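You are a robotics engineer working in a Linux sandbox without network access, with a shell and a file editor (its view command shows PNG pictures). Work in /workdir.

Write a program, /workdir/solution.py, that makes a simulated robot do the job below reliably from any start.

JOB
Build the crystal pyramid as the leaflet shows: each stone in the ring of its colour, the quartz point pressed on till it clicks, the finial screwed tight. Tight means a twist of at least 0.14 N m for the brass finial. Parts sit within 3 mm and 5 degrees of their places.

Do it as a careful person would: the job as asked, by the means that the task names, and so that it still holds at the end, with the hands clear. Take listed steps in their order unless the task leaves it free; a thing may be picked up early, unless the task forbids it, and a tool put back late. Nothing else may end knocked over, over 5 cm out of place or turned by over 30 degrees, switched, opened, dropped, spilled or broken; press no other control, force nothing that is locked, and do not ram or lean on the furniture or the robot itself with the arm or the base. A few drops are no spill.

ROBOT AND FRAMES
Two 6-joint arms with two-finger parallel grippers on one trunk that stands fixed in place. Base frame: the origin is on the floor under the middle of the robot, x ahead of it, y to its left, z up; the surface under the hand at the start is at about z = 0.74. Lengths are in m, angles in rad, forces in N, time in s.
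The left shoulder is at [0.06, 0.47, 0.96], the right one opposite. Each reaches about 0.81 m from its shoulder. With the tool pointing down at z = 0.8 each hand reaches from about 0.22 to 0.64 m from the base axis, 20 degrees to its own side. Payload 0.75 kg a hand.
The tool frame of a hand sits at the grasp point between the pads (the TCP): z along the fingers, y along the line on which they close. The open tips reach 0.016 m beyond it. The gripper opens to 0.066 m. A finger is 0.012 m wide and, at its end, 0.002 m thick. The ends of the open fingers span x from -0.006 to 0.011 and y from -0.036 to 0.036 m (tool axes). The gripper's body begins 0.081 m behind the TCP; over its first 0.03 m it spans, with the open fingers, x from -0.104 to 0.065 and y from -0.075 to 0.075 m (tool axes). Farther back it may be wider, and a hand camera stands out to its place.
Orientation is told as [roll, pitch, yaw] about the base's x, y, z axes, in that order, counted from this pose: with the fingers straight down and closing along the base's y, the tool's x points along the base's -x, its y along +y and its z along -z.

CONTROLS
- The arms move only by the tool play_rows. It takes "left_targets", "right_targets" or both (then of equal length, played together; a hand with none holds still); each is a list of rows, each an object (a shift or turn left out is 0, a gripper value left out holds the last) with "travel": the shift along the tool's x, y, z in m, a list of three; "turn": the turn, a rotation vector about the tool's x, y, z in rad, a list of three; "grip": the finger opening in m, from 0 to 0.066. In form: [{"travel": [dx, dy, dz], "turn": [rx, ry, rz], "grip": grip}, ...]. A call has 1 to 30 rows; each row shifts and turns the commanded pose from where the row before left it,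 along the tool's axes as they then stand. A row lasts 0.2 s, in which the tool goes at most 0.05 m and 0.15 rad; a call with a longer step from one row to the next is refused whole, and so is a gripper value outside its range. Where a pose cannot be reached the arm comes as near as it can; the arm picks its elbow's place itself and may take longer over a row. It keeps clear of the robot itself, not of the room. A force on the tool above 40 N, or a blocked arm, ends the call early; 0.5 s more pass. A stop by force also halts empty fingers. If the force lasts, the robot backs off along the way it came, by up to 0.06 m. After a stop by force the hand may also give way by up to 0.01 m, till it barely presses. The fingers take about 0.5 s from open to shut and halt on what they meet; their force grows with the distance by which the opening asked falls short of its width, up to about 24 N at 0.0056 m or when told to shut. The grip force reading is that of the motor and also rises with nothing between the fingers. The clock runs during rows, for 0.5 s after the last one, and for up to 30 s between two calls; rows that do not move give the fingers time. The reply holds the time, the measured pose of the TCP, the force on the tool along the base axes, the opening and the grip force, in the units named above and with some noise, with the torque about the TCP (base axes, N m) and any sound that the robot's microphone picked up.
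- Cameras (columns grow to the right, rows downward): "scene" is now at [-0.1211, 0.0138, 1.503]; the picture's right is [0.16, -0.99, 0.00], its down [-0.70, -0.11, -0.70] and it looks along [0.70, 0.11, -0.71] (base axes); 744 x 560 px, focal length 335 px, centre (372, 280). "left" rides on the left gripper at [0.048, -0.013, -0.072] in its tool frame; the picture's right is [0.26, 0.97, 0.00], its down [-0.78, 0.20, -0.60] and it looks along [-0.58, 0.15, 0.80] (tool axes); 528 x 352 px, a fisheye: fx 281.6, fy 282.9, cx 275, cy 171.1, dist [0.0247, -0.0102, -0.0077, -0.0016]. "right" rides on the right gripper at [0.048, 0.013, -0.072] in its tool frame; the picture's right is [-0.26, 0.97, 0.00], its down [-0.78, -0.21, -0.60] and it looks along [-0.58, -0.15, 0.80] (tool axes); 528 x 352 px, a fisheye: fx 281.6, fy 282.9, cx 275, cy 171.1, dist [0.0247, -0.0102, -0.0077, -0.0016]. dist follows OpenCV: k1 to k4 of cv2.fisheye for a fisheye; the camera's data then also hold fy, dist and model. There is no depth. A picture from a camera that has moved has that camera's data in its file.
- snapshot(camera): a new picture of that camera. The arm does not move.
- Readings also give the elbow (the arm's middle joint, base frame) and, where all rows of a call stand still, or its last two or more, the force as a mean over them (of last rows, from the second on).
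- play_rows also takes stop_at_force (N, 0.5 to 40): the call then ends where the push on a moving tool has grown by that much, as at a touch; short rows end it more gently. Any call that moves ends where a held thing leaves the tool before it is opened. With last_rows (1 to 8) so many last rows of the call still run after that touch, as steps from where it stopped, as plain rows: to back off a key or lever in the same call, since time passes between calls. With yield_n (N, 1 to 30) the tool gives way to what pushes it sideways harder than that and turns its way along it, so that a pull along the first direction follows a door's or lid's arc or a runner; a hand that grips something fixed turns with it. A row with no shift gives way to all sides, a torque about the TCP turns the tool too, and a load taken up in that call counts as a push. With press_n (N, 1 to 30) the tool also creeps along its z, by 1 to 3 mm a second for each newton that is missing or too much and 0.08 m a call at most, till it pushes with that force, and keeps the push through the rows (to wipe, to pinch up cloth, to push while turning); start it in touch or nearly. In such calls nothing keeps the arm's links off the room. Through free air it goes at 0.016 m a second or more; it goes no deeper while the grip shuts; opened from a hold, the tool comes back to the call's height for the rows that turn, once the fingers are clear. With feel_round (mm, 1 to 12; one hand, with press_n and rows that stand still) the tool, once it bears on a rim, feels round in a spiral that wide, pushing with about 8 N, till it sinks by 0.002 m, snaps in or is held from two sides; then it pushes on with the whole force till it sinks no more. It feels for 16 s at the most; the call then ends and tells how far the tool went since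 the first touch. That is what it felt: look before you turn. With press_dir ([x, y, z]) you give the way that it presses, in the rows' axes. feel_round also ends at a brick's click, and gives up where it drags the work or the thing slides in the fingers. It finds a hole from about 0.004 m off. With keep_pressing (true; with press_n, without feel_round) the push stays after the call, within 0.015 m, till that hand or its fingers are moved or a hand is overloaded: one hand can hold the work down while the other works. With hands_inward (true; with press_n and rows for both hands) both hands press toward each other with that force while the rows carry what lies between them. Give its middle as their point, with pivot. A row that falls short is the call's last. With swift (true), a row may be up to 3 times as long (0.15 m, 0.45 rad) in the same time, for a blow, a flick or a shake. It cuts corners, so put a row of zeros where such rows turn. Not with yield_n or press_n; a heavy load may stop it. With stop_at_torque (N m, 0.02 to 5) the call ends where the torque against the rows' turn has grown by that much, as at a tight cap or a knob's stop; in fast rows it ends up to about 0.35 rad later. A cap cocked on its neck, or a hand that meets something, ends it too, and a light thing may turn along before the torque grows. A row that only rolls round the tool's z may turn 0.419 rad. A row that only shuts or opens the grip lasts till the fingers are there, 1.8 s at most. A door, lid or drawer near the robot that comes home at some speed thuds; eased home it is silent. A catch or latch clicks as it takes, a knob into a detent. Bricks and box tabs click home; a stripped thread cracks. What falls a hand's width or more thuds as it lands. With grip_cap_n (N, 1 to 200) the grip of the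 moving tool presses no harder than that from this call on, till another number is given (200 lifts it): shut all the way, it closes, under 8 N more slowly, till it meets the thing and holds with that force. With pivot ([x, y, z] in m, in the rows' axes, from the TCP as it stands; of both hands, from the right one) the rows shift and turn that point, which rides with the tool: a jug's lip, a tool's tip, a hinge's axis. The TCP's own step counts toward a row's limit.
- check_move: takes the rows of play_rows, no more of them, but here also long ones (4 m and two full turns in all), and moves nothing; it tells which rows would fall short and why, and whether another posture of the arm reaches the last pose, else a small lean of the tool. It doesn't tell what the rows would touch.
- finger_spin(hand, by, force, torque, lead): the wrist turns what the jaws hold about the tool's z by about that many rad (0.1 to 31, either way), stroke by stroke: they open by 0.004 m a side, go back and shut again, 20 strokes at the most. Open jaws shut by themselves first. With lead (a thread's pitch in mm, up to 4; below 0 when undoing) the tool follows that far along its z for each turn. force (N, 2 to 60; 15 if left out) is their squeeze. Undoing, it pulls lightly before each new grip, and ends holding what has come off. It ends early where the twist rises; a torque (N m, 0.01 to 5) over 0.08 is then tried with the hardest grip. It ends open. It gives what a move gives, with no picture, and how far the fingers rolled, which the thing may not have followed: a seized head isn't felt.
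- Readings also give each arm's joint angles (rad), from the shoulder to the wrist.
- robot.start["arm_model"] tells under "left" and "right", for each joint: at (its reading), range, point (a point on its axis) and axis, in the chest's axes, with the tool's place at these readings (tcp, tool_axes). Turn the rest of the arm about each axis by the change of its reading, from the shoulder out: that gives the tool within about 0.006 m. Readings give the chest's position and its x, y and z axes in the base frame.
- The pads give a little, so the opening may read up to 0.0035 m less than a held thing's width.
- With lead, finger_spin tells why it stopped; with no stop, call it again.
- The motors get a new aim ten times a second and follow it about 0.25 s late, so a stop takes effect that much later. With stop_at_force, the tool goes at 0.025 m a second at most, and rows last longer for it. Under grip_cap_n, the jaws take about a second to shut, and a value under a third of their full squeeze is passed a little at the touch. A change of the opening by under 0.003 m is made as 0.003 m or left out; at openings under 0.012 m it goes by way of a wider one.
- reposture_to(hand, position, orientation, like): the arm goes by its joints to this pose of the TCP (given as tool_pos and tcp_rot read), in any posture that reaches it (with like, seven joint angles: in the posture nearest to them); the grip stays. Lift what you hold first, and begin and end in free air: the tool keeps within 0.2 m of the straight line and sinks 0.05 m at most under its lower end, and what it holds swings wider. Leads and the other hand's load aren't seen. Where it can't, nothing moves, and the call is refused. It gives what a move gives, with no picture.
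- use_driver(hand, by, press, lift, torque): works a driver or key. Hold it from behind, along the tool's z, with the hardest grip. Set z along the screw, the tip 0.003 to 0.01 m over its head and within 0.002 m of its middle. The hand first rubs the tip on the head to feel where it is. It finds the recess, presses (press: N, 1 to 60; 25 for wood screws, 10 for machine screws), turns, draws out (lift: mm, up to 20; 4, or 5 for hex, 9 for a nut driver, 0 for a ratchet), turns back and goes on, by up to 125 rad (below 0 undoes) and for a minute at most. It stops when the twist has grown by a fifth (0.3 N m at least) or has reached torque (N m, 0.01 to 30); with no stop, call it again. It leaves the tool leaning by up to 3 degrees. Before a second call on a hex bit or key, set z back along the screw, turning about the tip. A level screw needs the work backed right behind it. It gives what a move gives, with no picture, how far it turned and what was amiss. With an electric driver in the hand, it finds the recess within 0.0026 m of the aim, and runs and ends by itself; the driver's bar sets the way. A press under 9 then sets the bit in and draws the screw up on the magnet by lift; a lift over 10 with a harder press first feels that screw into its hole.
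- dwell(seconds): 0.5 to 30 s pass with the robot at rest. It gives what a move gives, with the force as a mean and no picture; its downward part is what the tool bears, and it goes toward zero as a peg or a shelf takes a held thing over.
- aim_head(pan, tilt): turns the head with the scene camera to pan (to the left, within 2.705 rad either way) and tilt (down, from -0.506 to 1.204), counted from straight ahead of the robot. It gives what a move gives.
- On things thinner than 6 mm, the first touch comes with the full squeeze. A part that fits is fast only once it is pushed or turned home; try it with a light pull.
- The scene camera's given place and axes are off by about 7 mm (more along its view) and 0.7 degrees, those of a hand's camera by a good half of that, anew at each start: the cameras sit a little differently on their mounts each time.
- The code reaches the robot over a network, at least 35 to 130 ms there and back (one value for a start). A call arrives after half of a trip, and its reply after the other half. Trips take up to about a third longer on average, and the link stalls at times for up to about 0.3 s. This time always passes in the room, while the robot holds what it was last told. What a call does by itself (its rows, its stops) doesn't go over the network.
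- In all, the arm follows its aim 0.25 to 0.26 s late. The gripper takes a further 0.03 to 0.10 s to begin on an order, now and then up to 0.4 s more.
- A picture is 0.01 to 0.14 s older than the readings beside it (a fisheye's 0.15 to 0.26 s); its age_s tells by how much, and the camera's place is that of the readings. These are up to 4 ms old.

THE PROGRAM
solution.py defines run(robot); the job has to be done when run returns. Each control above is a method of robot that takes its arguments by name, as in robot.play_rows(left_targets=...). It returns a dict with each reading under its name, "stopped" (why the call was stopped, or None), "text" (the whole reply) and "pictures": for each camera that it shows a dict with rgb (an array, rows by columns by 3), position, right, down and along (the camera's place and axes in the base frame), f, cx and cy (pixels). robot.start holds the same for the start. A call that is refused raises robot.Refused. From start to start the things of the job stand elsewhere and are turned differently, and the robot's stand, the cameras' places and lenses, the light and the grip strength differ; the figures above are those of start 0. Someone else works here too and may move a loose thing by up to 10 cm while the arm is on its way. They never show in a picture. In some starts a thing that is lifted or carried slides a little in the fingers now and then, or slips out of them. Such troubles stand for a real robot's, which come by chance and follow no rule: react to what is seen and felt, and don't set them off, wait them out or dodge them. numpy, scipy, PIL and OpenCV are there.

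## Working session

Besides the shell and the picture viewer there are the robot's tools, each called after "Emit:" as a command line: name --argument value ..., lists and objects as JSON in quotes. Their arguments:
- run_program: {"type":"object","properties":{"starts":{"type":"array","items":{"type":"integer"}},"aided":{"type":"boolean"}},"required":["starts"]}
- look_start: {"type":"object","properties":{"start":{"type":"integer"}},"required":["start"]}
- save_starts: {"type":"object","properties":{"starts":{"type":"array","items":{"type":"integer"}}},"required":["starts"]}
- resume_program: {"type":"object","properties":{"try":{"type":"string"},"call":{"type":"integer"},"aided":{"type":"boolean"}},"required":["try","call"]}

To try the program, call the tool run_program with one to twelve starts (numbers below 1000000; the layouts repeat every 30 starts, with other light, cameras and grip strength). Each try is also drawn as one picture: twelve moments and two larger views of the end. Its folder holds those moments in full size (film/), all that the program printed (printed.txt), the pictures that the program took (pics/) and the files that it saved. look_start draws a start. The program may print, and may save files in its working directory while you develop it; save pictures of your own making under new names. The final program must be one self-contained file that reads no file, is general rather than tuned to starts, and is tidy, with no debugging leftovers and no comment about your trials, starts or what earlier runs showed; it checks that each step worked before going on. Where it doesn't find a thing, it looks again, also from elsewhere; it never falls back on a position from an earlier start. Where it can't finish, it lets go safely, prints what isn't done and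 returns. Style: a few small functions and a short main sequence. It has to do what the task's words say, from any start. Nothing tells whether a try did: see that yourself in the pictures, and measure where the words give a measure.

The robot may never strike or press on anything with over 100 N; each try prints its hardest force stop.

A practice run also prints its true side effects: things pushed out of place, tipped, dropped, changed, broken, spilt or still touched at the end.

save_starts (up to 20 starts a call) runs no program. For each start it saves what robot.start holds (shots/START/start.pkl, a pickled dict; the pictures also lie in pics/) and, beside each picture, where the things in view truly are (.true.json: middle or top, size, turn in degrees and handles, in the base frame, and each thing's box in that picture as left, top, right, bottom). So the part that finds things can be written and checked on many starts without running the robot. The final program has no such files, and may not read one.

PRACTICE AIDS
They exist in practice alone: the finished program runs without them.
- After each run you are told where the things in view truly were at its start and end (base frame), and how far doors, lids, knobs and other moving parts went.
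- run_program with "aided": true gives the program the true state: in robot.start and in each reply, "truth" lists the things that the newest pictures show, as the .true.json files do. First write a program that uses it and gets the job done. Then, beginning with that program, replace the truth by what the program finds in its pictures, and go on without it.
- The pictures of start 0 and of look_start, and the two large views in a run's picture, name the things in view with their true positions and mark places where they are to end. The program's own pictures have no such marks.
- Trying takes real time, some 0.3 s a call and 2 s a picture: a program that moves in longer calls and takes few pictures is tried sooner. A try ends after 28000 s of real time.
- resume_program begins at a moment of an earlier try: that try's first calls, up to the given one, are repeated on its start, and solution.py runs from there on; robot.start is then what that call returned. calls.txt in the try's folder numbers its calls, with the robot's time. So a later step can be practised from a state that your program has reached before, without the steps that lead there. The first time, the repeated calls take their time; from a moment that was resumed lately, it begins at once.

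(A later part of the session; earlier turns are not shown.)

```bash
cd /workdir && cat src/h_*.py src/k_*.py
```

```text
# ---------------------------------------------------------------------------------------------- the bench

LOW, HIGH = np.array([0.15, -0.6]), np.array([0.82, 0.68])
OWN_BODY = np.concatenate([block_points(0.1, 0.16, -0.6, 0.6, 0.1)[::3] + (0, 0, TABLE)]
                          + [ring(0.075, 24) + (0.06, 0.47 * side, z) for side in (1, -1) for z in np.arange(0.86, 1.05, 0.02)])


def best_first(pairs):
    return sorted(pairs, key=lambda pair: -pair[0])


def cheapest_first(pairs):
    return sorted(pairs, key=lambda pair: pair[0])


def upright(pose):
    return yawed(heading(pose[:, 0]), (*pose[:2, 3], TABLE))


def rested(part, pose):
    """The pose, made quite upright or level if the part nearly stands on the table, or a peg nearly lies on it or on the plinth."""
    middle = carry(pose, np.array([0, 0, part.height / 2]))
    for level in (TABLE, TABLE + 0.026):
        if part.shape in RACKED and abs(pose[2, 2]) < 0.1 and abs(middle[2] - part.width / 2 - level) < 0.004:
            return frame((*middle[:2], level)) @ part.lying([heading(-pose[:, 2])])[0]
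    return upright(pose) if pose[2, 2] > 0.98 and abs(pose[2, 3] - TABLE) < 0.003 else pose


def longest_run(values):
    """The first and last index of the stretch with the greatest sum."""
    sums = np.cumsum(values)
    last = (sums - np.minimum.accumulate(sums)).argmax()
    return np.array([sums[:last + 1].argmin(), last])


class Bench:
    """What is known of the table and of the things on it."""

    def __init__(self, robot):
        self.robot, self.arms = robot, [Arm(robot, 'left'), Arm(robot, 'right')]
        self.plinth = Part('plinth', PLINTH, (0, 81.6, 24), 22, order=4, aims=RIM_AIMS)
        self.rack, self.parts = Part('rack', RACK, order=1), kit()
        self.roof = self.parts[-2]
        self.clutter, self.mat, self.head_error, self.berth = OWN_BODY, None, np.eye(4), np.zeros(2)
        self.sightings, self.plinth_poses = [], []

    def other(self, arm):
        return self.arms[arm is self.arms[0]]

    def things(self, *but):
        return [thing for thing in (self.plinth, self.rack, *self.parts) if thing.pose is not None and thing not in but]

    def loose(self, *but):
        return [part for part in self.things(self.plinth, self.rack, *but) if not part.seated]

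    def exposed(self):
        """The seated parts that no later one shuts in."""
        return [part for k, part in enumerate(self.parts) if part.seated
                and not any(later.seated and later.shape is LIDS.get(part.shape, PYRAMID) for later in self.parts[k + 1:])]

    def obstacles(self, *but):
        return [self.clutter] + [thing.skin for thing in self.things(*but)]

    def known(self, *but):
        return np.concatenate([np.zeros((0, 3))] + self.obstacles(*but)[1:])

    def put(self, thing, pose):
        """Notes where a thing is; what is seated on the plinth goes with it."""
        thing.pose = upright(pose) if thing is self.plinth else pose
        for part in self.parts:
            if part.seated and all(part is not arm.load for arm in self.arms):
                part.pose = self.plinth.pose @ part.seat

    def head_picture(self):
        data = self.robot.snapshot(camera='scene')['pictures']['scene']
        axes = Rotation.from_matrix(np.array([data['right'], data['down'], data['along']]).T)
        picture = Picture(data, self.head_error @ frame(data['position'], axes.as_rotvec()))
        picture.classify(mat_colour([picture]))
        return picture

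    def map_table(self, pictures):
        """Finds the mat, and takes whatever hides the wood beside or behind it as a heap to keep clear of."""
        survey = Survey(pictures, LOW, HIGH, self.known())
        mat, wood, places = survey.layer(0, ('mat',)), survey.layer(0, ('wood',)), survey.grid
        middle = (np.abs(places - (0.44, 0.05)) < (0.1, 0.33))[..., ::-1]
        (x0, x1), (y0, y1) = (longest_run((mat * middle[..., k:k + 1]).sum(1 - k) @ (1, -0.6)) * survey.CELL + LOW[k] for k in (0, 1))
        self.mat = np.array([(x0, y0), (x1, y0), (x1, y1), (x0, y1)])
        outside = (places[..., 0] > x0 + 0.05) & ((places < (x0, y0)) | (places > (x1, y1))).any(2)
        hidden = cv2.morphologyEx((outside & (wood @ (1, -0.2) < 0)).astype('u1'), cv2.MORPH_OPEN, np.ones((5, 5)))
        depth = cv2.distanceTransform(cv2.morphologyEx(hidden, cv2.MORPH_CLOSE, np.ones((15, 15))), cv2.DIST_L2, 3) * survey.CELL
        heap = np.dstack([places, TABLE + np.minimum(3 * depth, 0.2)])[::4, ::4]
        self.clutter = np.r_[OWN_BODY, heap[(depth[::4, ::4] > 0) & (depth[::4, ::4] < 0.1)]]
        self.arms[0].left_bound = max(y1 + 0.27, 0.6)

    def weigh(self, thing, pictures, guess, loose=False, shape=None):
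        """Fits a resting thing to some pictures, starting from a guess. Gives the weight of the evidence and the pose."""
        shape, others, points = shape or thing.shape, self.things(thing), carry(guess, thing.shape.skin)
        lean = 0.25 if loose else 0.04 if thing.shape in RACKED else 0.002
        spread, foot = [0.01, 0.01, 0.008 if loose else 0.001, lean, lean, 0.1], frame((*points[:, :2].mean(0), points[:, 2].min()))
        radii = (12, 8, 6, 4, 3, 2, 2)[len(pictures) > 3:]
        pose, quality, _ = fit(pictures, shape, guess, spread, others, radii, inv(guess) @ foot)
        return quality * colour_match(pictures, shape, pose, others), pose

    def search(self, thing, pictures, stances, about=None, level=0.0, shape=None):
        """Searches the table, or the part of it about a pose, for a thing. Gives pairs of evidence and pose, the best first."""
        low, high = (LOW, HIGH) if about is None else (about[:2, 3] - 0.15, about[:2, 3] + 0.15)
        known = self.known(thing, self.plinth, self.rack) if level else self.known(thing)
        likely, found = list(Survey(pictures, low, high, known).search(shape or thing.shape, stances, 4, level)), []
        for score, rough in likely:
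            if score >= 0.6 * likely[0][0]:
                evidence, pose = self.weigh(thing, pictures, rough, level > 0, shape)
                found.append((evidence * min(score / 0.4, 1), pose))
        return best_first(found)

    def spot(self, thing, pictures):
        """Brings a resting thing's pose up to date from close pictures; it may have been moved some way."""
        evidence, pose = self.weigh(thing, pictures, thing.pose)
        if evidence < 0.45:
            stances = [frame((*-thing.pose[:2, 3], -TABLE)) @ thing.pose] if thing.order > 4 else thing.stances
            evidence, pose = best_first([(1.2 * evidence, pose)] + self.search(thing, pictures, stances, thing.pose))[0]
        if evidence < 0.3:
            raise Trouble(f'the {thing.name} is not where it was')
        self.put(thing, pose)

    def spot_plinth(self, picture):
        """The plinth's pose as a close picture shows it, which takes up what is left of the arm's error there."""
        others = self.things(self.plinth) + [arm for arm in self.arms if arm.mount is not picture.mount]
        for _ in range(2):
            pose, quality, _ = fit([picture], PLINTH, self.plinth.pose, [0.003, 0.003, 0.001, 0.004, 0.004, 0.02], others, (14, 10, 6, 4, 3, 2, 2))
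            if quality > 0.55:
                self.put(self.plinth, pose)
                return pose
            self.spot(self.plinth, [picture])
        raise Trouble('the plinth does not show clearly')

    def near_seat(self, part, seat, pictures, play=0.0012):
        """Fits a part near a seat, where it may rock about a hole in the plinth. Gives its pose, or None if it does not show."""
        others, spread = self.things(part), [play, play, 0.001 if part.fast else 0.004] + [20 * play] * 2 + [0.04]
        hole = frame((0, 0, 0.018 - part.seat[2, 3]))
        fits = [fit(pictures, part.shape, seat, spread, others, radii + (8, 6, 4, 3, 2, 2), hole) for radii in ((), (18, 12))]
        pose, quality, _ = max(fits, key=lambda result: result[1])
        return pose if quality > 0.5 and quality + colour_match(pictures, part.shape, pose, others) > 0.95 else None

    def finial_seat(self, plinth, pictures):
        """The finial's seat on the pyramid frame, which can sway and twist on its posts."""
        roof = self.near_seat(self.roof, plinth @ self.roof.seat, pictures)
        return (plinth if roof is None else roof @ inv(self.roof.seat)) @ self.parts[-1].seat

    def check_seat(self, part, pictures):
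        """Notes whether some pictures show a part seated, and fitted. A tight finial is where the frame under it is."""
        seat = self.plinth.pose @ part.seat
        if part.shape is FINIAL and part.fast:
            pose, gauge = self.finial_seat(self.plinth.pose, pictures), carry(inv(part.seat) @ self.roof.seat, PYRAMID.skin)
        else:
            pose, gauge = self.near_seat(part, seat, pictures), part.shape.skin
        if pose is None and part.fast and part.shape in FASTENED:
            pose = seat
        if pose is None and part.fitted and colour_match(pictures, part.shape, seat, self.things(part)) > 0.35:
            pose = seat
        part.pose, part.seated, part.fitted = pose, False, False
        if pose is not None:
            astray = carry(pose, gauge) - carry(seat, gauge)
            straight = norm(astray, axis=1).max() < 0.003
            part.seated = straight or part.shape in FASTENED or (astray[:, 2].max() < 0.003 and part.shape not in STONE.values())
            part.fitted = straight and part.fast


class Floor:
    """How far each place on the table is from some obstacles and from a line round the mat and the strip left of it."""
    CELL = 0.003

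    def __init__(self, mat, clouds):
        self.free = np.zeros(((HIGH - LOW) / self.CELL).astype(int), 'u1')
        corners = np.array(self.cells(mat + [(0, 0), (0, 0), (0, 0.09), (0, 0.09)]))[::-1].T.astype('i4')
        cv2.polylines(cv2.fillConvexPoly(self.free, corners, 1), [corners], True, 1, int(0.04 / self.CELL))
        self.free[self.cells(np.concatenate(clouds))] = 0
        self.gaps = cv2.distanceTransform(self.free, cv2.DIST_L2, 3) * self.CELL

    def cells(self, points):
        cells = np.clip(np.round((points[..., :2] - LOW) / self.CELL).astype(int), 0, np.array(self.free.shape) - 1)
        return cells[..., 0], cells[..., 1]

    def room(self, places, points):
        """For each place, the least gap of some points set about it."""
        return self.gaps[self.cells(places[:, None, :2] + points[:, :2])].min(1)


# ---------------------------------------------------------------------------------------------- the job

def calibrate(bench, arms, count):
    """Shows the plinth to each hand's camera from several sides, and works out the arms' errors. Gives the pictures."""
    taken = []
    for arm in arms:
        views = most_unlike(arm, clear_views(bench, arm, carry(bench.plinth.pose, CENTRE * MM), (0.915, 0.98)), count)
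        pictures = [look_from(bench, arm, view) for view in views]
        if arm.mat is None:
            arm.mount = arm.lens = find_mount(arm, pictures)
            arm.mat = mat_colour(pictures)
            for picture in pictures:
                picture.mount = arm.mount
                picture.classify(arm.mat)
        taken += [(arm, picture) for picture in pictures]
    bench.plinth_poses.append(bench.plinth.pose)
    unused = list(taken)
    for _ in range(3):
        for arm, picture in list(unused):
            picture.pose = arm.pose_at(picture.joints) @ arm.lens
            pose, quality, information = find_plinth(picture, bench.plinth.pose, bench.things(bench.plinth))
            if quality > 0.65:
                bench.sightings.append((arm, picture.joints, len(bench.plinth_poses) - 1, inv(picture.pose) @ pose, information))
                unused.remove((arm, picture))
        bench.put(bench.plinth, solve_offsets(bench.arms, bench.sightings, bench.plinth_poses)[-1])
    for arm, picture in taken:
        picture.pose = arm.pose_at(picture.joints) @ arm.lens
    return [picture for _, picture in taken]


def get_bearings(bench):
    """Calibrates the arms and the head on the plinth, and finds everything on the table."""
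    plinth, rack = bench.plinth, bench.rack
    for arm in bench.arms:
        arm.reposture(arm.joints_for(arm.rest_pose()))
    bench.robot.aim_head(pan=0.05, tilt=0.9)
    head = bench.head_picture()
    rough = bench.search(plinth, [head], plinth.stances)[0][1]
    bench.put(plinth, rough)
    bench.map_table([head])
    pictures = calibrate(bench, bench.arms[::-1], 7)
    bench.head_error = plinth.pose @ inv(fit([head], PLINTH, rough, [0.01] * 5 + [0.02], radii=(3, 2, 2))[0]) @ bench.head_error
    pictures += look_around(bench)
    rack.pose = upright(bench.search(rack, pictures, rack.stances, shape=FULL_RACK)[0][1])
    for part, slot in zip([part for part in bench.parts if part.shape in RACKED], RACK_SLOTS):
        part.pose = rack.pose @ frame(np.array(slot) * MM)
    for part in sorted(bench.parts, key=lambda part: (part.order > 4, part.shape in (DISC, QUARTZ))):
        if part.pose is None:
            evidence, pose = bench.search(part, pictures, part.stances)[0]
            part.pose = upright(pose) if evidence > 0.15 else None
    bench.map_table(pictures)


def inspect(bench, parts):
    """Looks at the plinth from several sides, and checks how some parts sit on it. Gives the pictures."""
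    pictures = look_at(bench, bench.plinth, 3)
    if not pictures:
        raise Trouble('there is no clear view of the plinth')
    bench.spot(bench.plinth, pictures)
    for part in parts:
        bench.check_seat(part, pictures)
    return pictures


def look_for(bench, part, pictures):
    """Searches everywhere for a part that has gone, standing or lying, and looks closely at the likeliest places."""
    if part.shunned:
        inspect(bench, [part])
    if part.pose is not None:
        return
    stances = part.stances + part.lying(np.linspace(0, 2 * np.pi, 48, endpoint=False))
    guesses = bench.search(part, pictures, stances) + bench.search(part, pictures, stances, level=0.026)
    guesses += [bench.weigh(part, pictures, part.last_rest)] if part.last_rest is not None else []
    for _, guess in best_first(guesses)[:4]:
        part.pose = guess
        close, middle = look_at(bench, part, 2) or pictures, carry(guess, np.array([0, 0, part.height / 2]))
        starts = [guess] if guess[2, 2] > 0.7 else [guess, yawed(np.pi, middle) @ frame(-middle) @ guess]
        evidence, pose = best_first(bench.weigh(part, close, start, loose=True) for start in starts)[0]
        if evidence > 0.35:
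            part.pose = rested(part, pose)
            return
    part.pose = None


def take_stock(bench):
    """Looks the table over, and finds again whatever is no longer where it was."""
    pictures = look_around(bench)
    bench.spot(bench.plinth, pictures)
    pictures += inspect(bench, bench.exposed())
    for part in bench.loose():
        evidence, pose = bench.weigh(part, pictures, part.pose)
        part.last_rest, part.pose = part.pose, part.pose if evidence > 0.25 and norm(pose[:3, 3] - part.pose[:3, 3]) < 0.008 else None
    for part in bench.parts:
        if part.pose is None:
            look_for(bench, part, pictures)


def draw_plinth_near(bench):
    """Clears a way and slides the plinth to where the left arm reaches all over it."""
    arm, plinth = bench.arms[0], bench.plinth
    planner = Planner(bench, plinth, TOLL)
    plan = planner.sliding(arm) if norm(plinth.pose[:2, 3] - bench.berth) > 0.03 else NO_PLAN
    if plan.arm and norm(plan.goal[-1][:2, 3] - plinth.pose[:2, 3]) > 0.02:
        route = plan.goal
        clear_way(planner, plan, route[3:])
        pick(bench, arm, plinth, plan.grasp)
        arm.steer([step for before, after in zip(route, route[1:]) for step in between(before @ inv(arm.hold), after @ inv(arm.hold), 0.008)])
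        bench.put(plinth, plinth.pose)
        let_go(bench, arm)
        calibrate(bench, [arm], 6)
    bench.berth = plinth.pose[:2, 3]


def bring(bench, part):
    """Gets a part within reach, and seats it. Gives the arm that holds it and the arm that watches it."""
    draw_plinth_near(bench)
    ideal = Planner(bench, part).seating(ideal=True)
    for patience in (4.5, 6, 8, 50):
        plan = Planner(bench, part).seating()
        if plan.cost < ideal.cost + patience:
            lift(bench, plan, part)
            return plan.arm, insert(bench, plan.arm, plan.goal)
        ferry(bench, part)
    raise Trouble(f'the {part.name} cannot be brought to its place')


def straighten(bench, part):
    """Takes hold of a seated part again, and sets it straight. Gives the arm that holds it and the arm that watches it."""
    _, arm, grasp, _ = Planner(bench, part).seating()
    if arm is None:
        raise Trouble(f'the {part.name} cannot be gripped again')
    pick(bench, arm, part, grasp)
    home = bench.plinth.pose @ part.seat @ inv(arm.hold)
    arm.steer(between(arm.pose, raised(home, arm.pose[2, 3] - home[2, 3]), 0.0015))
    return arm, arm


def fit_part(bench, part):
    """Seats a part, makes it fast, and checks how it sits. What is left of a lean after two more tries is put up with."""
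    for tries in range(3):
        if part.pose is None:
            raise Trouble(f'the {part.name} is not to be seen')
        arm, watcher = straighten(bench, part) if part.seated else bring(bench, part)
        part.fast = part.fast or (click_home(arm) if part.shape is QUARTZ else screw_tight(bench, arm))
        let_go(bench, arm)
        picture = watcher.picture()
        bench.spot_plinth(picture)
        bench.check_seat(part, [picture])
        if part.fitted or (tries == 2 and part.seated and part.fast):
            part.fitted = True
            return
    raise Trouble(f'the {part.name} does not sit right')


def fit_parts(bench, count):
    """Sees to it that the first so many parts are fitted, in the leaflet's order."""
    for part in bench.parts[:count]:
        if not part.fitted:
            fit_part(bench, part)


def persist(bench, step, *details):
    """Does a step; after a trouble it frees the hands, takes stock and tries again."""
    for attempt in range(6):
        try:
            if attempt and bench.rack.pose is not None:
                for arm in bench.arms:
                    put_aside(bench, arm)
                take_stock(bench)
            return step(bench, *details)
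        except (Trouble, bench.robot.Refused) as trouble:
            print(f'Trouble: {trouble}.')
    raise Trouble('too many tries have failed')


def build(bench):
    """Fits one part after the other; before the frames go on and at the end, the work is looked over and mended."""
    for count in range(1, len(bench.parts) + 1):
        persist(bench, fit_parts, count)
        if count == len(bench.parts) or bench.parts[count].shape is TIE:
            persist(bench, inspect, bench.exposed())
            persist(bench, fit_parts, count)


def run(robot):
    bench = Bench(robot)
    with contextlib.suppress(Trouble):
        persist(bench, get_bearings)
        build(bench)
    for step, arm in itertools.product((put_aside, park), bench.arms):
        with contextlib.suppress(Trouble, robot.Refused):
            step(bench, arm)
    amiss = [part.name for part in bench.parts if not part.fitted]
    print(f'Not done: {", ".join(amiss)}.' if amiss else 'The pyramid is built.')
```

```bash
cd /workdir && cat src/i_*.py && cat dev/trace.py dev/n.sh dev/ins.py dev/held.py dev/held_eval.py
```

```text
# ---------------------------------------------------------------------------------------------- planning

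SPARE_TO_TAKE, SPARE_TO_LEAVE, LEAST_GAP, TOLL = 0.012, 0.008, 0.0015, 4
Plan = collections.namedtuple('Plan', 'cost arm grasp goal')
NO_PLAN = Plan(np.inf, None, None, None)


class Space:
    """The obstacles about a hand with some opening; those with a finite toll can be cleared away."""

    def __init__(self, arm, clouds, opening, tolls=np.inf):
        self.arm, self.points, self.blocks, self.tolls = arm, np.concatenate(clouds), hand_blocks(opening, arm.side), tolls
        self.owners = np.repeat(np.arange(len(clouds)), [len(cloud) for cloud in clouds])

    def gaps(self, pose):
        """The gap between the hand and each obstacle, the table last, up to 0.03."""
        local, gaps = carry(inv(pose), self.points), np.full(self.owners[-1] + 2, 0.03)
        near = (np.abs(local - (-0.02, 0, -0.12)) < (0.12, 0.11, 0.17)).all(1)
        np.minimum.at(gaps, self.owners[near], gaps_to_blocks(self.blocks, local[near]))
        gaps[-1] = min(carry(pose, HAND_EDGES)[:, 2].min() - TABLE, 0.03)
        return gaps

    def gaps_on_the_way(self, pose):
        return np.minimum(self.gaps(pose), self.gaps(raised(pose, 0.025)))

    def strain(self, pose, rise):
        """How awkward it is to come down to a pose from some height: tight, tilted or at the end of the reach."""
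        if abs(pose[2, 1]) > 0.35 or pose[2, 2] > -0.5:
            return np.inf
        slack = self.arm.slack(pose)
        if min(slack, self.arm.slack(raised(pose, rise))) < 0.03:
            return np.inf
        gaps, stretch = self.gaps_on_the_way(pose), norm(pose[:3, 3] - WRIST * pose[:3, 2] - shoulder(self.arm.side))
        tight = np.where(gaps < LEAST_GAP, self.tolls, 0.006 / np.maximum(gaps, LEAST_GAP) - 0.2).sum()
        return tight + 0.2 / slack + 20 * max(stretch - 0.52, 0) + 6 * (1 + pose[2, 2])


class Planner:
    """Plans grips and places for one part. Loose parts in the way cost a toll; reserved points are kept clear of."""

    def __init__(self, bench, part, toll=np.inf, reserved=()):
        self.bench, self.part, self.toll = bench, part, toll
        self.reserved = [points[points[:, 2] < TABLE + part.height + 0.02] for points in reserved]
        self.loose, self.obstacles = bench.loose(part), bench.obstacles(part)
        self.tolls = np.array([np.inf, *(toll if thing in self.loose else np.inf for thing in bench.things(part)), np.inf])

    def space(self, arm, spare):
        return Space(arm, self.obstacles, self.part.width + spare, self.tolls)

    def shunning(self, pose):
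        """The extra strain of tool poses like those with which the part has given trouble."""
        return sum(2 * np.exp(-norm(screw(inv(old) @ pose) * (10, 10, 10, 2, 2, 2)) ** 2) for old in self.part.shunned)

    def grips(self, arm):
        """The grips in which the hand's body clears the part, with the extra strain of holding it off its pinch point."""
        part, body = self.part, hand_blocks(0, arm.side)[4:]
        return [(40 * abs((grip @ PAD)[2, 3] - part.pinch[2]), grip) for grip in part.grips
                if gaps_to_blocks(body, carry(inv(grip), part.shape.skin)).min() > 0.004]

    def grasps(self, arm):
        """For each grip, its easiest turn where the part is: the strain, the grip and the tool pose in the part's frame."""
        part, space, found = self.part, self.space(arm, SPARE_TO_TAKE), []
        for extra, grip in self.grips(arm):
            options = [turn @ grip for turn in turns(part.order)]
            strains = [space.strain(part.pose @ grasp, 0.04) + self.shunning(part.pose @ grasp) for grasp in options]
            found += [(min(strains) + extra, grip, options[int(np.argmin(strains))])] if min(strains) < np.inf else []
        return found

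    def best(self, arm, options, goal, facing=None):
        """The easiest of the grasps with which the part can also be brought to a goal; the camera likes to face a place."""
        space, best = self.space(arm, SPARE_TO_LEAVE), NO_PLAN
        for cost, grip, grasp in cheapest_first(options):
            for turn in turns(self.part.order) if cost < best.cost else []:
                tool = goal @ turn @ grip
                total = cost + space.strain(tool, self.part.depth + 0.04) + self.shunning(tool)
                if facing is not None:
                    total += 0.4 + 4 * (facing - tool[:3, 3])[:2] @ tool[:2, 0]
                if total < best.cost:
                    best = Plan(total, arm, grasp, tool @ inv(grasp))
        return best

    def seating(self, ideal=False):
        """The easiest way to seat the part, taking it where it is or at an ideal place. The finial is held straight, to be spun."""
        plinth, least_upright, plans = self.bench.plinth.pose, 0.999 if self.part.shape is FINIAL else 0.8, []
        for arm in self.bench.arms:
            options = [(extra, grip, grip) for extra, grip in self.grips(arm)] if ideal else self.grasps(arm)
            options = [option for option in options if -option[1][2, 2] > least_upright]
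            plans.append(self.best(arm, options, plinth @ self.part.seat, plinth[:3, 3]))
        return cheapest_first(plans)[0]

    def free_spots(self, arm, stances):
        """A few resting poses with room about them, within reach of an arm and handy for the left one."""
        bench, part, places = self.bench, self.part, slab_points(0.22, 0.66, -0.4, 0.56, TABLE, 0.012)
        floor, bare = (Floor(bench.mat, bench.obstacles(part, *gone) + self.reserved) for gone in ([], self.loose))
        moved, spots, chosen = norm((places - part.pose[:3, 3])[:, :2], axis=1), [], []
        for stance in stances:
            pinches = places[:, None] + [carry(stance @ turn, part.pinch) for turn in turns(4)]
            left, own = (norm((pinches - shoulder(side))[..., :2], axis=2).min(1) for side in (1, arm.side))
            drawbacks = [left - 0.48, 8 * (left - 0.55), own - 0.55, 0.32 - left, 0.27 - places[:, 0], 0.04 - moved]
            costs = 2 * moved + 20 * np.maximum(drawbacks, 0).sum(0)
            points = carry(stance, part.shape.skin[::len(part.shape.skin) // 60 + 1])
            room, bare_room = floor.room(places, points), bare.room(places, points)
            totals = costs + np.where(room > 0.016, 0.04 / room.clip(0.016, 0.05), self.toll + 0.04 / bare_room.clip(0.016, 0.05))
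            spots += [(totals[k], frame(places[k]) @ stance) for k in np.flatnonzero((bare_room > 0.016) & (totals < np.inf))]
        for cost, spot in cheapest_first(spots)[:400]:
            if all(norm(spot[:2] - other[:2]) > 0.04 for _, other in chosen):
                chosen.append((cost, spot))
        return chosen[:6]

    def resting(self, options):
        """The easiest way to stand the part somewhere handy with one of each arm's grasps; failing that, to lay it down."""
        part, plans = self.part, [NO_PLAN]
        for stances in (turns(1 if part.order > 4 else 4, np.pi / 2), part.lying([self.bench.arms[0].bearing(part.pose[:3, 3])])):
            for arm, own in options.items():
                for cost, spot in self.free_spots(arm, stances) if own else []:
                    plan = self.best(arm, own, spot)
                    plans.append(plan._replace(cost=plan.cost + cost))
            if cheapest_first(plans)[0].arm:
                break
        return cheapest_first(plans)[0]

    def ferrying(self):
        return self.resting({arm: self.grasps(arm) for arm in self.bench.arms})

    def routes(self):
        """Ways to slide the plinth into easy reach of the left arm, best first, as the poses passed."""
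        floor, routes = Floor(self.bench.mat, self.bench.obstacles(self.part, *self.loose)), []
        start, yaw, edge = self.part.pose[:3, 3], heading(self.part.pose[:, 0]), PLINTH.marks[:96:2, :3]
        ends, loose = slab_points(0.28, 0.54, -0.05, 0.4, TABLE, 0.01), [part.skin[::5] for part in self.loose]
        reaches = norm((ends - shoulder(1))[:, :2], axis=1)
        drawbacks = 4 * np.maximum(reaches - 0.43, 0) + 5 * np.maximum(0.34 - ends[:, 0], 0)
        for end_yaw in (yaw, np.round(yaw / (np.pi / 2)) * np.pi / 2):
            rooms = floor.room(ends, carry(yawed(end_yaw), edge))
            for k, share in itertools.product(np.flatnonzero((np.abs(reaches - 0.44) < 0.05) & (rooms > 0.016)), (0.5, 0.75, 1)):
                via = start + (ends[k] - start) * (share, 1 - share, 0)
                places = np.r_[np.linspace(start, via, 8), np.linspace(via, ends[k], 8)[1:]]
                route = [yawed(np.interp(n, (1, 8), (yaw, end_yaw)), place) for n, place in enumerate(places)]
                gaps = floor.gaps[floor.cells(np.array([carry(pose, edge) for pose in route]))].min(1)
                if gaps.min() >= min(gaps[0] - 0.001, 0.012):
                    back = inv(route[3:])[:, :2]
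                    blocking = sum(np.abs(back[..., :3] @ points.T + back[..., 3:]).max(1).min() < 0.11 for points in loose)
                    cost = norm(np.diff(places, axis=0), axis=1).sum() + 0.1 * blocking + 0.1 * abs(end_yaw - yaw)
                    routes.append((cost + drawbacks[k] + 0.003 / rooms[k], route))
        return [route for _, route in cheapest_first(routes)]

    def sliding(self, arm):
        """The best route for the plinth along which a grip on its rim lasts, as the goal of a plan."""
        space = self.space(arm, SPARE_TO_LEAVE)
        for route in self.routes()[:60]:
            plans = [NO_PLAN]
            for grasp in (turn @ grip for turn in turns(4) for grip in self.part.grips):
                if all(arm.slack(pose @ grasp) > 0.15 for pose in route):
                    cost = np.mean([space.strain(pose @ grasp, 0.04) for pose in route[::2]]) + self.shunning(route[0] @ grasp)
                    plans.append(Plan(cost, arm, grasp, route))
            if cheapest_first(plans)[0].arm:
                return cheapest_first(plans)[0]
        return NO_PLAN

    def in_the_way(self, plan, route):
        """The loose parts that hinder a plan on which the part passes some poses, and the points that must stay clear."""
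        tools = [pose @ plan.grasp for pose in (self.part.pose, *route)]
        passed = np.concatenate([carry(pose, self.part.shape.skin) for pose in route])
        space, tree = Space(plan.arm, [self.bench.clutter] + [part.skin for part in self.loose], self.part.width + SPARE_TO_TAKE), KDTree(passed[:, :2])
        gaps = np.min([space.gaps_on_the_way(tool) for tool in tools], 0)[1:]
        parts = [part for part, gap in zip(self.loose, gaps) if gap < LEAST_GAP or tree.query(part.skin[:, :2])[0].min() < 0.014]
        return parts, [passed] + [carry(tool, HAND.skin) for tool in tools]


# ---- development tracing (not part of the final program)
import pickle as _pk, time as _tm, traceback as _tb
np.set_printoptions(suppress=True, linewidth=250, precision=1)
_D = {'n': 0, 't': 0, 'depth': 0, 'pic': 0, 'bench': None}
def note(*a):
    with open('notes.txt', 'a') as f: print('%4d %5.0f' % (_D['n'], _D['t']), ' ' * _D['depth'], *[round(float(x), 2) if isinstance(x, (float, np.floating)) else x for x in a], file=f)
def keep(*a):
    with open('keep.pkl', 'ab') as f: _pk.dump(a, f)
class _Log:
    def __init__(s, robot):
        s._r, s.start, s.Refused = robot, robot.start, robot.Refused
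        s._put('start', {}, robot.start)
    def _put(s, name, kw, o):
        d = {k: v for k, v in o.items() if k != 'pictures'}; _D['t'] = d.get('t', _D['t'])
        with open('log.pkl', 'ab') as f: _pk.dump((_D['n'], name, kw, d), f)
    def __getattr__(s, name):
        def call(**kw):
            try: o = getattr(s._r, name)(**kw)
            except s.Refused as e: note('REFUSED', name, e); raise
            _D['n'] += 1; s._put(name, kw, o)
            odd = {k: v for k, v in o.items() if not k.startswith(('left_', 'right_', 'chest', 'head pan')) and k not in ('t', 'text', 'pictures', 'truth') and v and 'joints allow' not in k and 'changed by as much' not in str(v) and 'it sank' not in str(v)}
            opts = {k: v for k, v in kw.items() if k in ('press_n', 'feel_round', 'stop_at_force', 'stop_at_torque')}
            if odd and name != 'snapshot': note('>', name, opts, odd)
            return o
        return call
def _short(x):
    if isinstance(x, (Part, Arm)): return x.name
    if isinstance(x, Plan): return 'plan(%.1f %s %s)' % (x.cost, x.arm and x.arm.name, None if x.grasp is None else round(np.degrees(np.arcsin(-x.grasp[2, 0]))))
    if isinstance(x, np.ndarray) and x.shape == (4, 4): return str(np.round(x[:3, 3] * 1e3).astype(int))
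    if isinstance(x, (bool, str)): return str(x)
    return ''
def _wrap(name):
    f = globals()[name]
    def g(*a, **k):
        quiet = False
        if not quiet: note(name, *[s for s in map(_short, a) if s], _short(a[2].pose) if name == 'pick' else '')
        _D['depth'] += 1
        try: r = f(*a, **k)
        except Trouble as e:
            if not hasattr(e, 'told'): note('TROUBLE', e); e.told = 1
            raise
        finally: _D['depth'] -= 1
        if quiet: note(name, _short(r))
        return r
    globals()[name] = g
for _n in TRACED:
    if _n in globals(): _wrap(_n)
_NAMES = {id(v): k for k, v in list(globals().items()) if isinstance(v, Shape)}; _NAMES.update({id(v): k for k, v in STONE.items()})
_fit, _picture, _plumb, _grip, _binit, _search, _check_seat, _solve = fit, Arm.picture, Arm.plumb, Arm.grip, Bench.__init__, Bench.search, Bench.check_seat, solve_offsets
def fit(pictures, shape, pose, spread, others=(), *a, **k):
    r = _fit(pictures, shape, pose, spread, others, *a, **k); p = pictures[0]
    if len(pictures) <= 3 and hasattr(p, 'number') and id(shape) in _NAMES:
        for p in pictures: keep('fit', getattr(p, 'number', 0), _NAMES[id(shape)], pose, r[0], r[1], p.pose, [(_NAMES.get(id(o.shape)), o.pose) for o in others], spread)
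        if getattr(p, 'number', 0) >= _D['pic'] - 1: note('fit', '#%d' % p.number, _NAMES[id(shape)], 'q%.2f' % r[1], 'c%.2f' % colour_match(pictures, shape, r[0], others), screw(inv(pose) @ r[0]) * 1e3)
    return r
def _pic(s):
    p = _picture(s); _D['pic'] += 1; p.number = _D['pic']; keep('pic', p.number, _D['n'], s.side, p.pose, s.mount, s.opening, s.mat, s.joints); return p
def _z(s): return (s.load.pose[2, 3] - TABLE) * 1e3 if s.load else ((s.pose @ PAD)[2, 3] - TABLE) * 1e3
def _pl(s, goal, step=0.02, **k):
    r = _plumb(s, goal, step, **k); miss = (s.pose @ PAD - goal @ PAD)[:3, 3] * 1e3
    keep('plumb', _D['n'], s.side, goal, s.pose, step, k, r)
    if k: note('touch', 'MET' if r else '', miss, 'z', _z(s), np.array(s.reply[s.name + '_ft_force']))
    return r
def _pressing(name):
    f = getattr(Arm, name)
    def g(s, *a, **k):
        before = s.pose; r = f(s, *a, **k)
        note('pressed' if name != 'roll' else 'rolled', name, a, r or '', (s.pose - before)[:3, 3] * 1e3, 'z', _z(s), np.array(s.reply[s.name + '_ft_force']), 'j6 %.2f T %.2f gf %.0f' % (s.joints[5], s.reply[s.name + '_torque'][2], s.reply[s.name + '_gripper_force']), s.heard); return r
    setattr(Arm, name, g)
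for _n in ('feel', 'push', 'roll'): _pressing(_n)
def _gr(s, o, *a, **k):
    r = _grip(s, o, *a, **k)
    if o == 0: note('grip', s.opening * 1e3)
    return r
def _bi(s, robot): _binit(s, robot); _D['bench'] = s
def _se(s, thing, *a, **k):
    r = _search(s, thing, *a, **k); note('search', thing.name, k.get('level', ''), *['%.2f@%s%s' % (e, _short(p), '' if p[2, 2] > 0.7 else 'L') for e, p in r]); return r
def _ins(s, part, *a):
    _check_seat(s, part, *a)
    note('check_seat', part.name, 'FITTED' if part.fitted else 'SEATED' if part.seated else 'NONE' if part.pose is None else 'LOOSE', '' if part.pose is None else screw(inv(s.plinth.pose @ part.seat) @ part.pose) * 1e3)
_near = Bench.near_seat
def _ns(s, part, seat, pictures, *a):
    r = _near(s, part, seat, pictures, *a)
    if a and r is not None: note('gap', (r[2, 3] - (s.plinth.pose @ part.seat)[2, 3]) * 1e3)
    return r
Bench.near_seat = _ns
def solve_offsets(arms, sightings, plinths):
    r = _solve(arms, sightings, plinths); E = np.array([screw(inv(a.pose_at(j) @ a.lens @ seen) @ r[k]) for a, j, k, seen, _ in sightings]) * 1e3
    note('solved', len(sightings), 'rms', np.sqrt((E ** 2).mean(0)), 'lens', np.array([norm((a.lens - a.mount)[:3, 3]) * 1e3 for a in arms])); return r
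Arm.picture, Arm.plumb, Arm.grip, Bench.__init__, Bench.search, Bench.check_seat = _pic, _pl, _gr, _bi, _se, _ins
def _plan_note(name):
    f = getattr(Planner, name)
    def g(s, *a, **k):
        r = f(s, *a, **k); note(name, s.part.name, 'ideal' if k else '', _short(r)); return r
    setattr(Planner, name, g)
for _n in ('seating', 'resting', 'sliding'): _plan_note(_n)
def _state():
    b = _D['bench']
    return dict(bench={k: v for k, v in b.__dict__.items() if k not in ('robot', 'arms', 'plinth', 'rack', 'parts', 'sightings', 'roof')},
                arms=[{k: v for k, v in a.__dict__.items() if k not in ('robot', 'reply', 'load')} for a in b.arms],
                parts=[{k: v for k, v in p.__dict__.items() if k in ('pose', 'last_rest', 'shunned', 'fitted', 'fast', 'seated')} for p in [b.plinth, b.rack] + b.parts],
                sightings=[(s[0].side, *s[1:]) for s in b.sightings])
def _checkpoint(name):
    f = globals()[name]
    def g(*a, **k): keep('state', _D['n'], name, _short(a[-1]), _state()); return f(*a, **k)
    globals()[name] = g
for _n in ('fit_part', 'take_stock'): _checkpoint(_n)
_run = run
def run(robot):
    try: _run(_Log(robot))
    except Exception: note(_tb.format_exc()); print(_tb.format_exc()[-300:])
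    keep('state', _D['n'], 'end', '', _state()); note('END cpu', _tm.process_time())
#!/bin/bash
# dev/n.sh run_dir from to [pattern]
awk -v a=${2:-0} -v b=${3:-99999} '($1+0>=a && $1+0<=b)' runs/$1/notes.txt | grep -v "play_rows {[^}]*} {\"[a-z]* joints allow" | grep -v "force on the tool changed by as much" | sed -E 's/"[a-z]+ joints allow a turn[^]]*\],? ?//; s/ +/ /g; s/\[ /[/g; s/\{.stop_at_force.: ([0-9]+)\}/F\1/' | grep -E "${4:-.}" | cut -c1-220 | head -${N:-70}
"""ins.py runprefix : one line for each insertion"""
import sys,glob,re
for d in sorted(glob.glob('/workdir/runs/%s_start*'%sys.argv[1])):
    name=None; cur=None
    for l in open(d+'/notes.txt'):
        w=l.split()
        if len(w)<3: continue
        t=re.sub(r' +',' ',' '.join(w[2:])).replace('[ ','[').replace(' ]',']')
        if w[2]=='fit_part': name=' '.join(w[3:])
        if w[2]=='insert': cur=[d.split('start')[1],w[0],name[:7],w[3][0]]
        elif cur is not None:
            if w[2]=='touch':
                m=re.match(r'touch (MET)? ?\[(\S+) (\S+) (\S+)\] z (\S+) \[(\S+) (\S+) (\S+)\]',t)
                if m[1]: cur.append('T(%s,%s z%.0f F%.0f)'%(m[2],m[3],float(m[5]),float(m[8])))
                elif float(m[4])>3 or 0: cur.append('t(z%.0f)'%float(m[5]))
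                t0=int(w[1])
            if w[2]=='check_landing': cur.append('L')
            if w[2]=='pressed':
                m=re.search(r'\[(\S+) (\S+) (\S+)\] z (\S+)',t); cur.append('P(%s,%s z%.0f %ds)'%(m[1],m[2],float(m[4]),int(w[1])-t0))
            if w[2]=='check_seat' or w[2]=='TROUBLE':
                cur.append(t[t.index(next(k for k in ('FITTED','SEATED','NONE','LOOSE') if k in t)):] if w[2]=='check_seat' else t[8:50]); print(*cur); cur=None
"""collects the in-hand fits: held(run) -> list of (dir, number, picture, shape name, first guess, result, quality, others, tool pose)"""
import sys; sys.path.insert(0,'/workdir/dev')
from S import *
def shape_of(n): return STONE[n] if n in STONE else globals()[n]
class O:
    def __init__(s,n,p): s.shape,s.pose=(HAND if n=='HAND' else shape_of(n)),p
def picture_of(d,P):
    _,num,call,side,pose,mount,opening,mat,joints=P
    files=sorted((f for f in glob.glob(d+'/pics/*.png') if 'scene' not in f and not f.split('/')[-1].startswith('000')),key=lambda f:int(f.split('/')[-1].split('_')[0])); f=files[num-1]
    p=Picture(loadpic(f),pose,mount,opening); p.classify(mat); p.side=side; return p
def held(d):
    K=kept(d); pics={k[1]:k for k in K if k[0]=='pic'}
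    for k in K:
        if k[0]=='fit' and abs(k[8][1]-0.0003)<1e-9 and abs(k[8][0]-0.001)<1e-9: yield k,pics[k[1]]
if __name__=='__main__':
    import collections
    Q=collections.defaultdict(list)
    for d in sorted(glob.glob('/workdir/runs/01[57]_start*')):
        for k,P in held(d): Q[k[2]].append((k[5],d[-12:],k[1]))
    for n,q in Q.items():
        v=np.array([x[0] for x in q]); print(n,len(v),np.percentile(v,[0,2,5,10,25,50,90]))
import sys; sys.path.insert(0,'/workdir/dev')
from held import *
snug=[0.001, 0.0003, 0.0015, 0.006, 0.04, 0.01]
D=sorted(glob.glob('/workdir/runs/01[57]_start*'))[int(sys.argv[1])::2]
for d in D:
    for k,P in held(d):
        if k[5]>0.62: continue
        p=picture_of(d,P); sh=shape_of(k[2]); prior=k[3]; others=[O(n,q) for n,q in k[7] if n]
        pads=inv(prior)@p.pose@inv(p.mount)@PAD; R=[]; t0=time.time()
        for turn in (0,-0.15,0.15,-0.3,0.3,-0.55,0.55):
            for dz in (0,0.006):
                st=prior@pads@frame((0,0,dz),(0,turn,0))@inv(pads)
                pose,q,_=fit([p],sh,st,np.hypot(snug,[0.004,0,0.006,0,0.12,0]),others,(18,12,8,6,4,3,2,2),pads)
                R.append((q,turn,dz,screw(inv(prior@pads)@pose@pads)*1e3))
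        b=max(R,key=lambda r:r[0])
        print(d[-12:],k[1],k[2],'q%.2f'%k[5],'-> q%.2f'%b[0],b[1],b[2],b[3].round(1),'n',sum(r[0]>b[0]-0.03 for r in R),'%.1fs'%(time.time()-t0),flush=True)
```

```bash
cd /workdir && cat dev/pv.py dev/restore.py dev/S.py dev/seat_eval.py; ls runs | tail -30; df -h /workdir | tail -1
```

```text
"""pv.py run numbers... : draws traced fits on the hand pictures"""
import sys; sys.path.insert(0,'/workdir/dev')
from S import *
SH={k:v for k,v in globals().items() if isinstance(v,Shape)}; SH.update(STONE)
def pics_of(d):
    K=kept(d); files=sorted(f for f in glob.glob(d+'/pics/*.png') if 'scene' not in f and not f.split('/')[-1].startswith('000'))
    files.sort(key=lambda f:int(f.split('/')[-1].split('_')[0]))
    P={k[1]:k for k in K if k[0]=='pic'}; F={}
    for k in K:
        if k[0]=='fit': F.setdefault(k[1],[]).append(k)
    return files,P,F,K
def getpic(files,P,n,classify=True):
    _,num,call,side,pose,mount,opening,mat,joints=P[n]; p=Picture(loadpic(files[n-1]),pose,mount,opening); p.joints=joints; p.side=side
    if mat is not None and classify: p.classify(mat)
    return p
if __name__=='__main__':
    d='/workdir/runs/'+sys.argv[1]; files,P,F,K=pics_of(d); ims=[]; opts=dict(a.split('=') for a in sys.argv[2:] if '=' in a)
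    sc=float(opts.get('s',1.5)); box=int(opts.get('box',0))
    for n in [int(a) for a in sys.argv[2:] if '=' not in a]:
        p=getpic(files,P,n,False); last={}
        for f in F.get(n,[]):
            if f[2] not in last or f[5]>last[f[2]][5]-0.02: last[f[2]]=f
            p.pose=f[6]
        items=[(SH[k],f[4]) for k,f in last.items() if not(box and k=='PLINTH' and len(last)>1)]
        im=draw(p,[] if 'raw' in opts and not box else items,box or None,sc,gamma=float(opts.get('g',0.8))); cv2.putText(im,str(n),(5,18),0,0.6,(0,255,255),2); ims.append(im)
    grid(ims,'/tmp/v.png',int(opts.get('c',2)))
import sys; sys.path.insert(0,'/workdir/dev')
from S import *
import dry
def restore(d,call):
    K=[k for k in kept(d) if k[0]=='state']; k=[k for k in K if k[1]<=call][-1]; st=k[4]; print(k[1:4])
    r=dry.R(); r.start=readlog(d)[0][3]; b=Bench(r); b.__dict__.update(st['bench'])
    for a,x in zip(b.arms,st['arms']): a.__dict__.update(x)
    for p,x in zip([b.plinth,b.rack]+b.parts,st['parts']):
        p.__dict__.update(x)
        if 'seated' not in x: p.seated=p.fitted
    return b
if __name__=='__main__':
    b=restore('/workdir/runs/015_start92',454)
    p=[p for p in b.parts if not p.fitted][0]; print(p.name, inv(b.plinth.pose)@p.pose*1e3, b.plinth.pose[:3,3])
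    P=Planner(b,p); arm=b.arms[0]; sp=P.space(arm,SPARE_TO_TAKE)
    names=['clutter']+[t.name for t in b.things(p)]+['table']
    for extra,grip in P.grips(arm):
        best=[]
        for t in turns(24):
            pose=p.pose@t@grip
            if abs(pose[2,1])>0.35 or pose[2,2]>-0.5: continue
            g=sp.gaps_on_the_way(pose); best.append((round(g.min()*1e3,1),names[g.argmin()],round(arm.slack(pose),2)))
        print(round(np.degrees(np.arcsin(-grip[2,0]))),round(extra,1),best)
    dry.topview(b,out='/tmp/v.png')
import glob as _g, pickle, json, sys, time
for _f in sorted(_g.glob('/workdir/src/*.py')): exec(compile(open(_f).read(),_f,'exec'))
np.set_printoptions(precision=2,suppress=True,linewidth=200)
glob=_g
def loadpic(f):
    f=f[:-4] if f.endswith('.png') else f
    p=json.load(open(f+'.json')); p['rgb']=cv2.imread(f+'.png')[...,::-1].copy(); return p
def campose(p):
    T=np.eye(4); T[:3,:3]=Rotation.from_matrix(np.array([p['right'],p['down'],p['along']]).T).as_matrix(); T[:3,3]=p['position']; return T
def draw(pic,items,box=None,scale=3,others=(),gamma=1):
    im=cv2.resize((255*(pic.rgb[...,::-1]/255.)**gamma).astype('u1'),None,fx=scale,fy=scale,interpolation=cv2.INTER_CUBIC); allp=[]
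    for shape,pose in items:
        P,uv,nr,b=outline(pic,shape,pose,others); allp.append(uv)
        for (u,v),k in zip((uv+.5)*scale-.5,b): cv2.circle(im,(int(round(u)),int(round(v))),0 if scale<3 else 1,(255,255,0) if k else (0,255,0),-1)
    if box:
        uv=np.concatenate(allp); c=(uv.min(0)+uv.max(0))/2*scale if len(uv) else np.array([0,0]); im=cv2.getRectSubPix(im,(box,box),tuple(np.round(c)))
    return im
def grid(ims,out,cols=4):
    h=max(i.shape[0] for i in ims); w=max(i.shape[1] for i in ims); M=np.zeros((-(-len(ims)//cols)*h,cols*w,3),'u1')
    for k,im in enumerate(ims): M[k//cols*h:k//cols*h+im.shape[0],k%cols*w:k%cols*w+im.shape[1]]=im
    cv2.imwrite(out,M)
def readlog(d):
    out=[]
    with open(d+'/log.pkl','rb') as f:
        while True:
            try: out.append(pickle.load(f))
            except EOFError: return out
def kept(d):
    out=[]
    with open(d+'/keep.pkl','rb') as f:
        while True:
            try: out.append(pickle.load(f))
            except EOFError: return out
import sys; sys.path.insert(0,'/workdir/dev')
from pv import *
import types
def cases(pattern):
    for d in sorted(glob.glob('/workdir/runs/'+pattern)):
        files,P,F,K=pics_of(d); groups=[]
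        for k in K:
            if k[0]=='fit' and abs(k[8][0]-0.0012)<1e-9:
                if groups and groups[-1][0][4] is not None and np.array_equal(groups[-1][0][4],k[4]): groups[-1].append(k)
                else: groups.append([k])
        cache={}
        for g in groups:
            pics=[]
            for k in g:
                if k[1] not in cache: cache[k[1]]=getpic(files,P,k[1])
                p=cache[k[1]]; p.pose=k[6]; pics.append(p)
            k=g[0]; others=[types.SimpleNamespace(shape=SH[n],pose=T) for n,T in k[7] if n]
            yield d.split('start')[1],k[1],k[2],k[3],pics,others,k[5]
if __name__=='__main__':
    for s,n,name,seat,pics,others,q0 in cases(sys.argv[1]):
        shape=SH[name]; about=frame((0,0,TABLE+0.018-seat[2,3])); out=[]
        for radii in ((8,6,4,3,2,2),(16,12,8,6,4,3,2,2)):
            pose,q,info=fit(pics,shape,seat,[0.0012,0.0012,0.001,0.025,0.025,0.03],others,radii,about)
            mid=shape.skin.mean(0); off=(carry(pose,mid)-carry(seat,mid))*1e3; rot=screw(inv(seat)@pose)[3:]
            out.append('q%.2f c%.2f d%.1f z%.1f t%.1f y%.1f'%(q,colour_match(pics,shape,pose,others),norm(off[:2]),off[2],np.degrees(norm(rot[:2])),np.degrees(rot[2])))
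        cnt=sum(len(outline(p,shape,pose,others)[0]) for p in pics)
        print(s,n,name,len(pics),'n%d'%cnt,'q0 %.2f |'%q0,' | '.join(out),flush=True)
014_start80
014_start82
014_start83
014_start85
014_start86
014_start87
014_start88
015_start103
015_start106
015_start110
015_start114
015_start118
015_start90
015_start91
015_start92
015_start95
015_start99
016_start114
017_start123
017_start124
017_start126
017_start127
017_start128
017_start130
017_start131
017_start132
017_start134
017_start135
017_start137
017_start138
/dev/vda        252G  3.6G   78G   5% /
```

```bash
cd /workdir && python3 dev/ins.py 017 | grep -E "blue|pink|purple|green" | cut -c1-260
```

```text
123 479 blue st l T(0.,0.5 z17 F-1) FITTED [0.1 0.3 -0. -3.5 -0.6 -0.]
123 507 pink st l T(0.2,2.4 z26 F-2) L T(0.8,-0.4 z28 F5) L T(0.,1.3 z25 F0) L T(1.,-1.2 z28 F3) L T(0.6,-0. z18 F2) FITTED [0.3 -0.2 0.3 1.3 4.3 0.]
123 565 purple  l the purple stone sits askew in the fingers
123 619 purple  l T(0.7,0.2 z25 F4) L T(0.5,-1.3 z26 F4) L T(0.9,-0.9 z25 F3) L T(-0.2,-0.7 z25 F3) L T(0.9,-1.2 z26 F4) L T(0.3,-0.6 z17 F4) FITTED [0.7 -0.4 0.5 1.6 6.5 -0.]
123 687 green s l T(-0.,0.7 z17 F0) FITTED [-0.3 0.6 0.4 -5.3 4.1 0.]
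126 363 blue st l T(0.9,-1.3 z17 F5) FITTED [0.6 -0. 0.1 0.8 3. 0.]
126 390 pink st l T(-0.2,0.1 z17 F3) FITTED [0.1 -0.4 0.3 2.9 0.9 0.]
126 440 purple  l T(0.3,-3. z23 F1) t(z19) LOOSE [0.3 -4. 1.3 32.1 -0.3 -0.]
126 468 purple  l T(0.4,-0.4 z17 F2) FITTED [1. -0.7 0.9 5.5 9.3 0.]
126 494 green s l t(z18) FITTED [1. -0.4 0.2 -0.1 5.7 -0.]
128 475 blue st l T(-0.5,0.7 z24 F0) L T(0.1,-0.9 z18 F4) FITTED [-0.3 0.7 0.2 -4.8 1.6 0.]
128 511 pink st l T(0.4,0.5 z18 F3) FITTED [0.4 -0.9 1.3 6.4 7.9 0.]
128 538 purple  l T(1.4,-0.6 z17 F4) FITTED [1.3 -0.3 0.7 -1.2 9.4 -0.]
128 565 green s l T(0.9,-0.2 z16 F4) FITTED [0.7 -0.2 0.1 -2. 4.5 0.]
130 462 blue st l T(1.6,-1.8 z25 F2) L T(-1.3,0.6 z17 F-1) FITTED [-0.8 -0.3 0. 3.1 -11.3 -0.]
130 497 pink st l T(-0.7,-0.1 z19 F-0) FITTED [-0.6 -0.6 0.2 4.4 -4.3 -0.]
130 524 purple  l T(-0.2,1. z18 F3) FITTED [0.8 -0.6 0.9 6.1 6. -0.]
130 550 green s l T(1.1,-2. z24 F5) L T(-0.6,2. z20 F-4) t(z20) FITTED [0.9 -0.2 0.2 -3.4 5.1 0.]
131 410 blue st l T(0.6,-1.3 z17 F5) FITTED [-0.3 0.9 0.3 -8.2 -2.7 -0.]
131 438 pink st r T(-0.8,0.9 z27 F2) L T(-0.4,1.4 z27 F3) L T(0.8,2.5 z27 F3) L T(1.2,0.2 z18 F3) FITTED [-0.6 -0.8 1.2 4.7 -7.3 -0.]
131 489 purple  l T(0.6,-0.3 z25 F2) L T(0.7,-6.5 z20 F1) t(z19) FITTED [-0.5 -0.2 0.1 1.7 0.3 0.]
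131 526 green s l T(1.6,-1. z17 F3) FITTED [-0.1 0.7 0.2 -11.3 -2.3 0.]
132 346 blue st l T(0.7,-0.1 z25 F4) L T(0.4,-0.3 z27 F4) L T(0.5,-0.2 z25 F3) L T(0.7,0.4 z25 F3) L T(0.6,0.2 z26 F3) L T(0.6,-0.3 z26 F1) L the blue stone does not go home
132 449 blue st l T(0.5,-1.1 z18 F4) FITTED [-0.1 -0.5 -0.3 2.8 6.2 -0.]
132 476 pink st l T(-0.1,1. z19 F-2) FITTED [-0.2 0.2 0.2 -3.5 -1.1 0.]
132 502 purple  l T(-0.4,-0.8 z25 F4) L T(-0.7,-0.4 z18 F-0) FITTED [-0.1 -0.4 -0.1 3.5 3.8 0.]
132 537 green s l T(-0.5,1. z17 F-1) FITTED [0.5 0.3 0.2 -0.2 3.1 -0.]
134 393 blue st l T(-0.,0.3 z17 F4) FITTED [-0.4 0.4 0.5 -2.8 -2.9 -0.]
134 420 pink st l T(-0.2,-0. z17 F3) FITTED [-0.1 -0.5 0.5 4.9 0.5 0.]
134 447 purple  l T(1.7,-1.3 z25 F2) L T(0.2,-0.2 z17 F1) FITTED [0.7 -0.5 0.5 9.6 5.3 0.]
134 482 green s l T(0.3,0.5 z18 F-0) FITTED [0.5 0.5 0.5 -4.9 3.4 0.]
135 531 blue st l T(0.9,0.8 z24 F0) L t(z31) T(-0.4,-0.3 z17 F1) FITTED [-0.8 -0.4 0.5 -0.2 -5.5 0.]
135 566 pink st l T(0.2,-0.8 z18 F5) FITTED [-0.3 0.2 0.1 2.5 -0.5 -0.]
135 593 purple  l T(0.2,0.5 z25 F2) L T(0.5,-0.1 z26 F4) L T(0.7,-0.2 z26 F2) L T(-0.4,0.1 z17 F3) FITTED [0.3 -0.4 0.3 4.1 1.9 -0.]
135 643 green s l the green stone has slipped out of the fin
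137 401 blue st l T(-0.4,-0.2 z18 F3) FITTED [-0.1 0.9 0.3 -6.7 1.6 0.]
137 427 pink st l T(0.6,0.3 z18 F5) FITTED [-1.1 0.2 0.3 -0.6 -8.1 -0.]
137 455 purple  l T(-0.2,-0.3 z18 F4) FITTED [1.4 -0.1 0.9 3.2 11.5 0.]
137 482 green s l T(1.,-0.2 z18 F-0) FITTED [-2. -0.1 0.2 4.3 -16.3 -0.]
138 381 blue st l T(0.9,0.3 z19 F-0) FITTED [0.1 0.6 -0.2 -5. -0.3 -0.]
138 408 pink st l T(0.3,-0.8 z27 F4) L T(0.7,-0.2 z18 F3) FITTED [0.6 -0.5 0.7 3. 6.5 0.]
138 443 purple  l the purple stone sits askew in the fingers
138 497 purple  l T(-0.1,-1.7 z19 F4) FITTED [0. 0.5 0.3 -5.8 4.9 0.]
138 523 green s l T(0.8,-1. z26 F0) L T(-0.7,-0.2 z18 F1) FITTED [0.9 0.2 0.2 -7.6 6.5 -0.]
```

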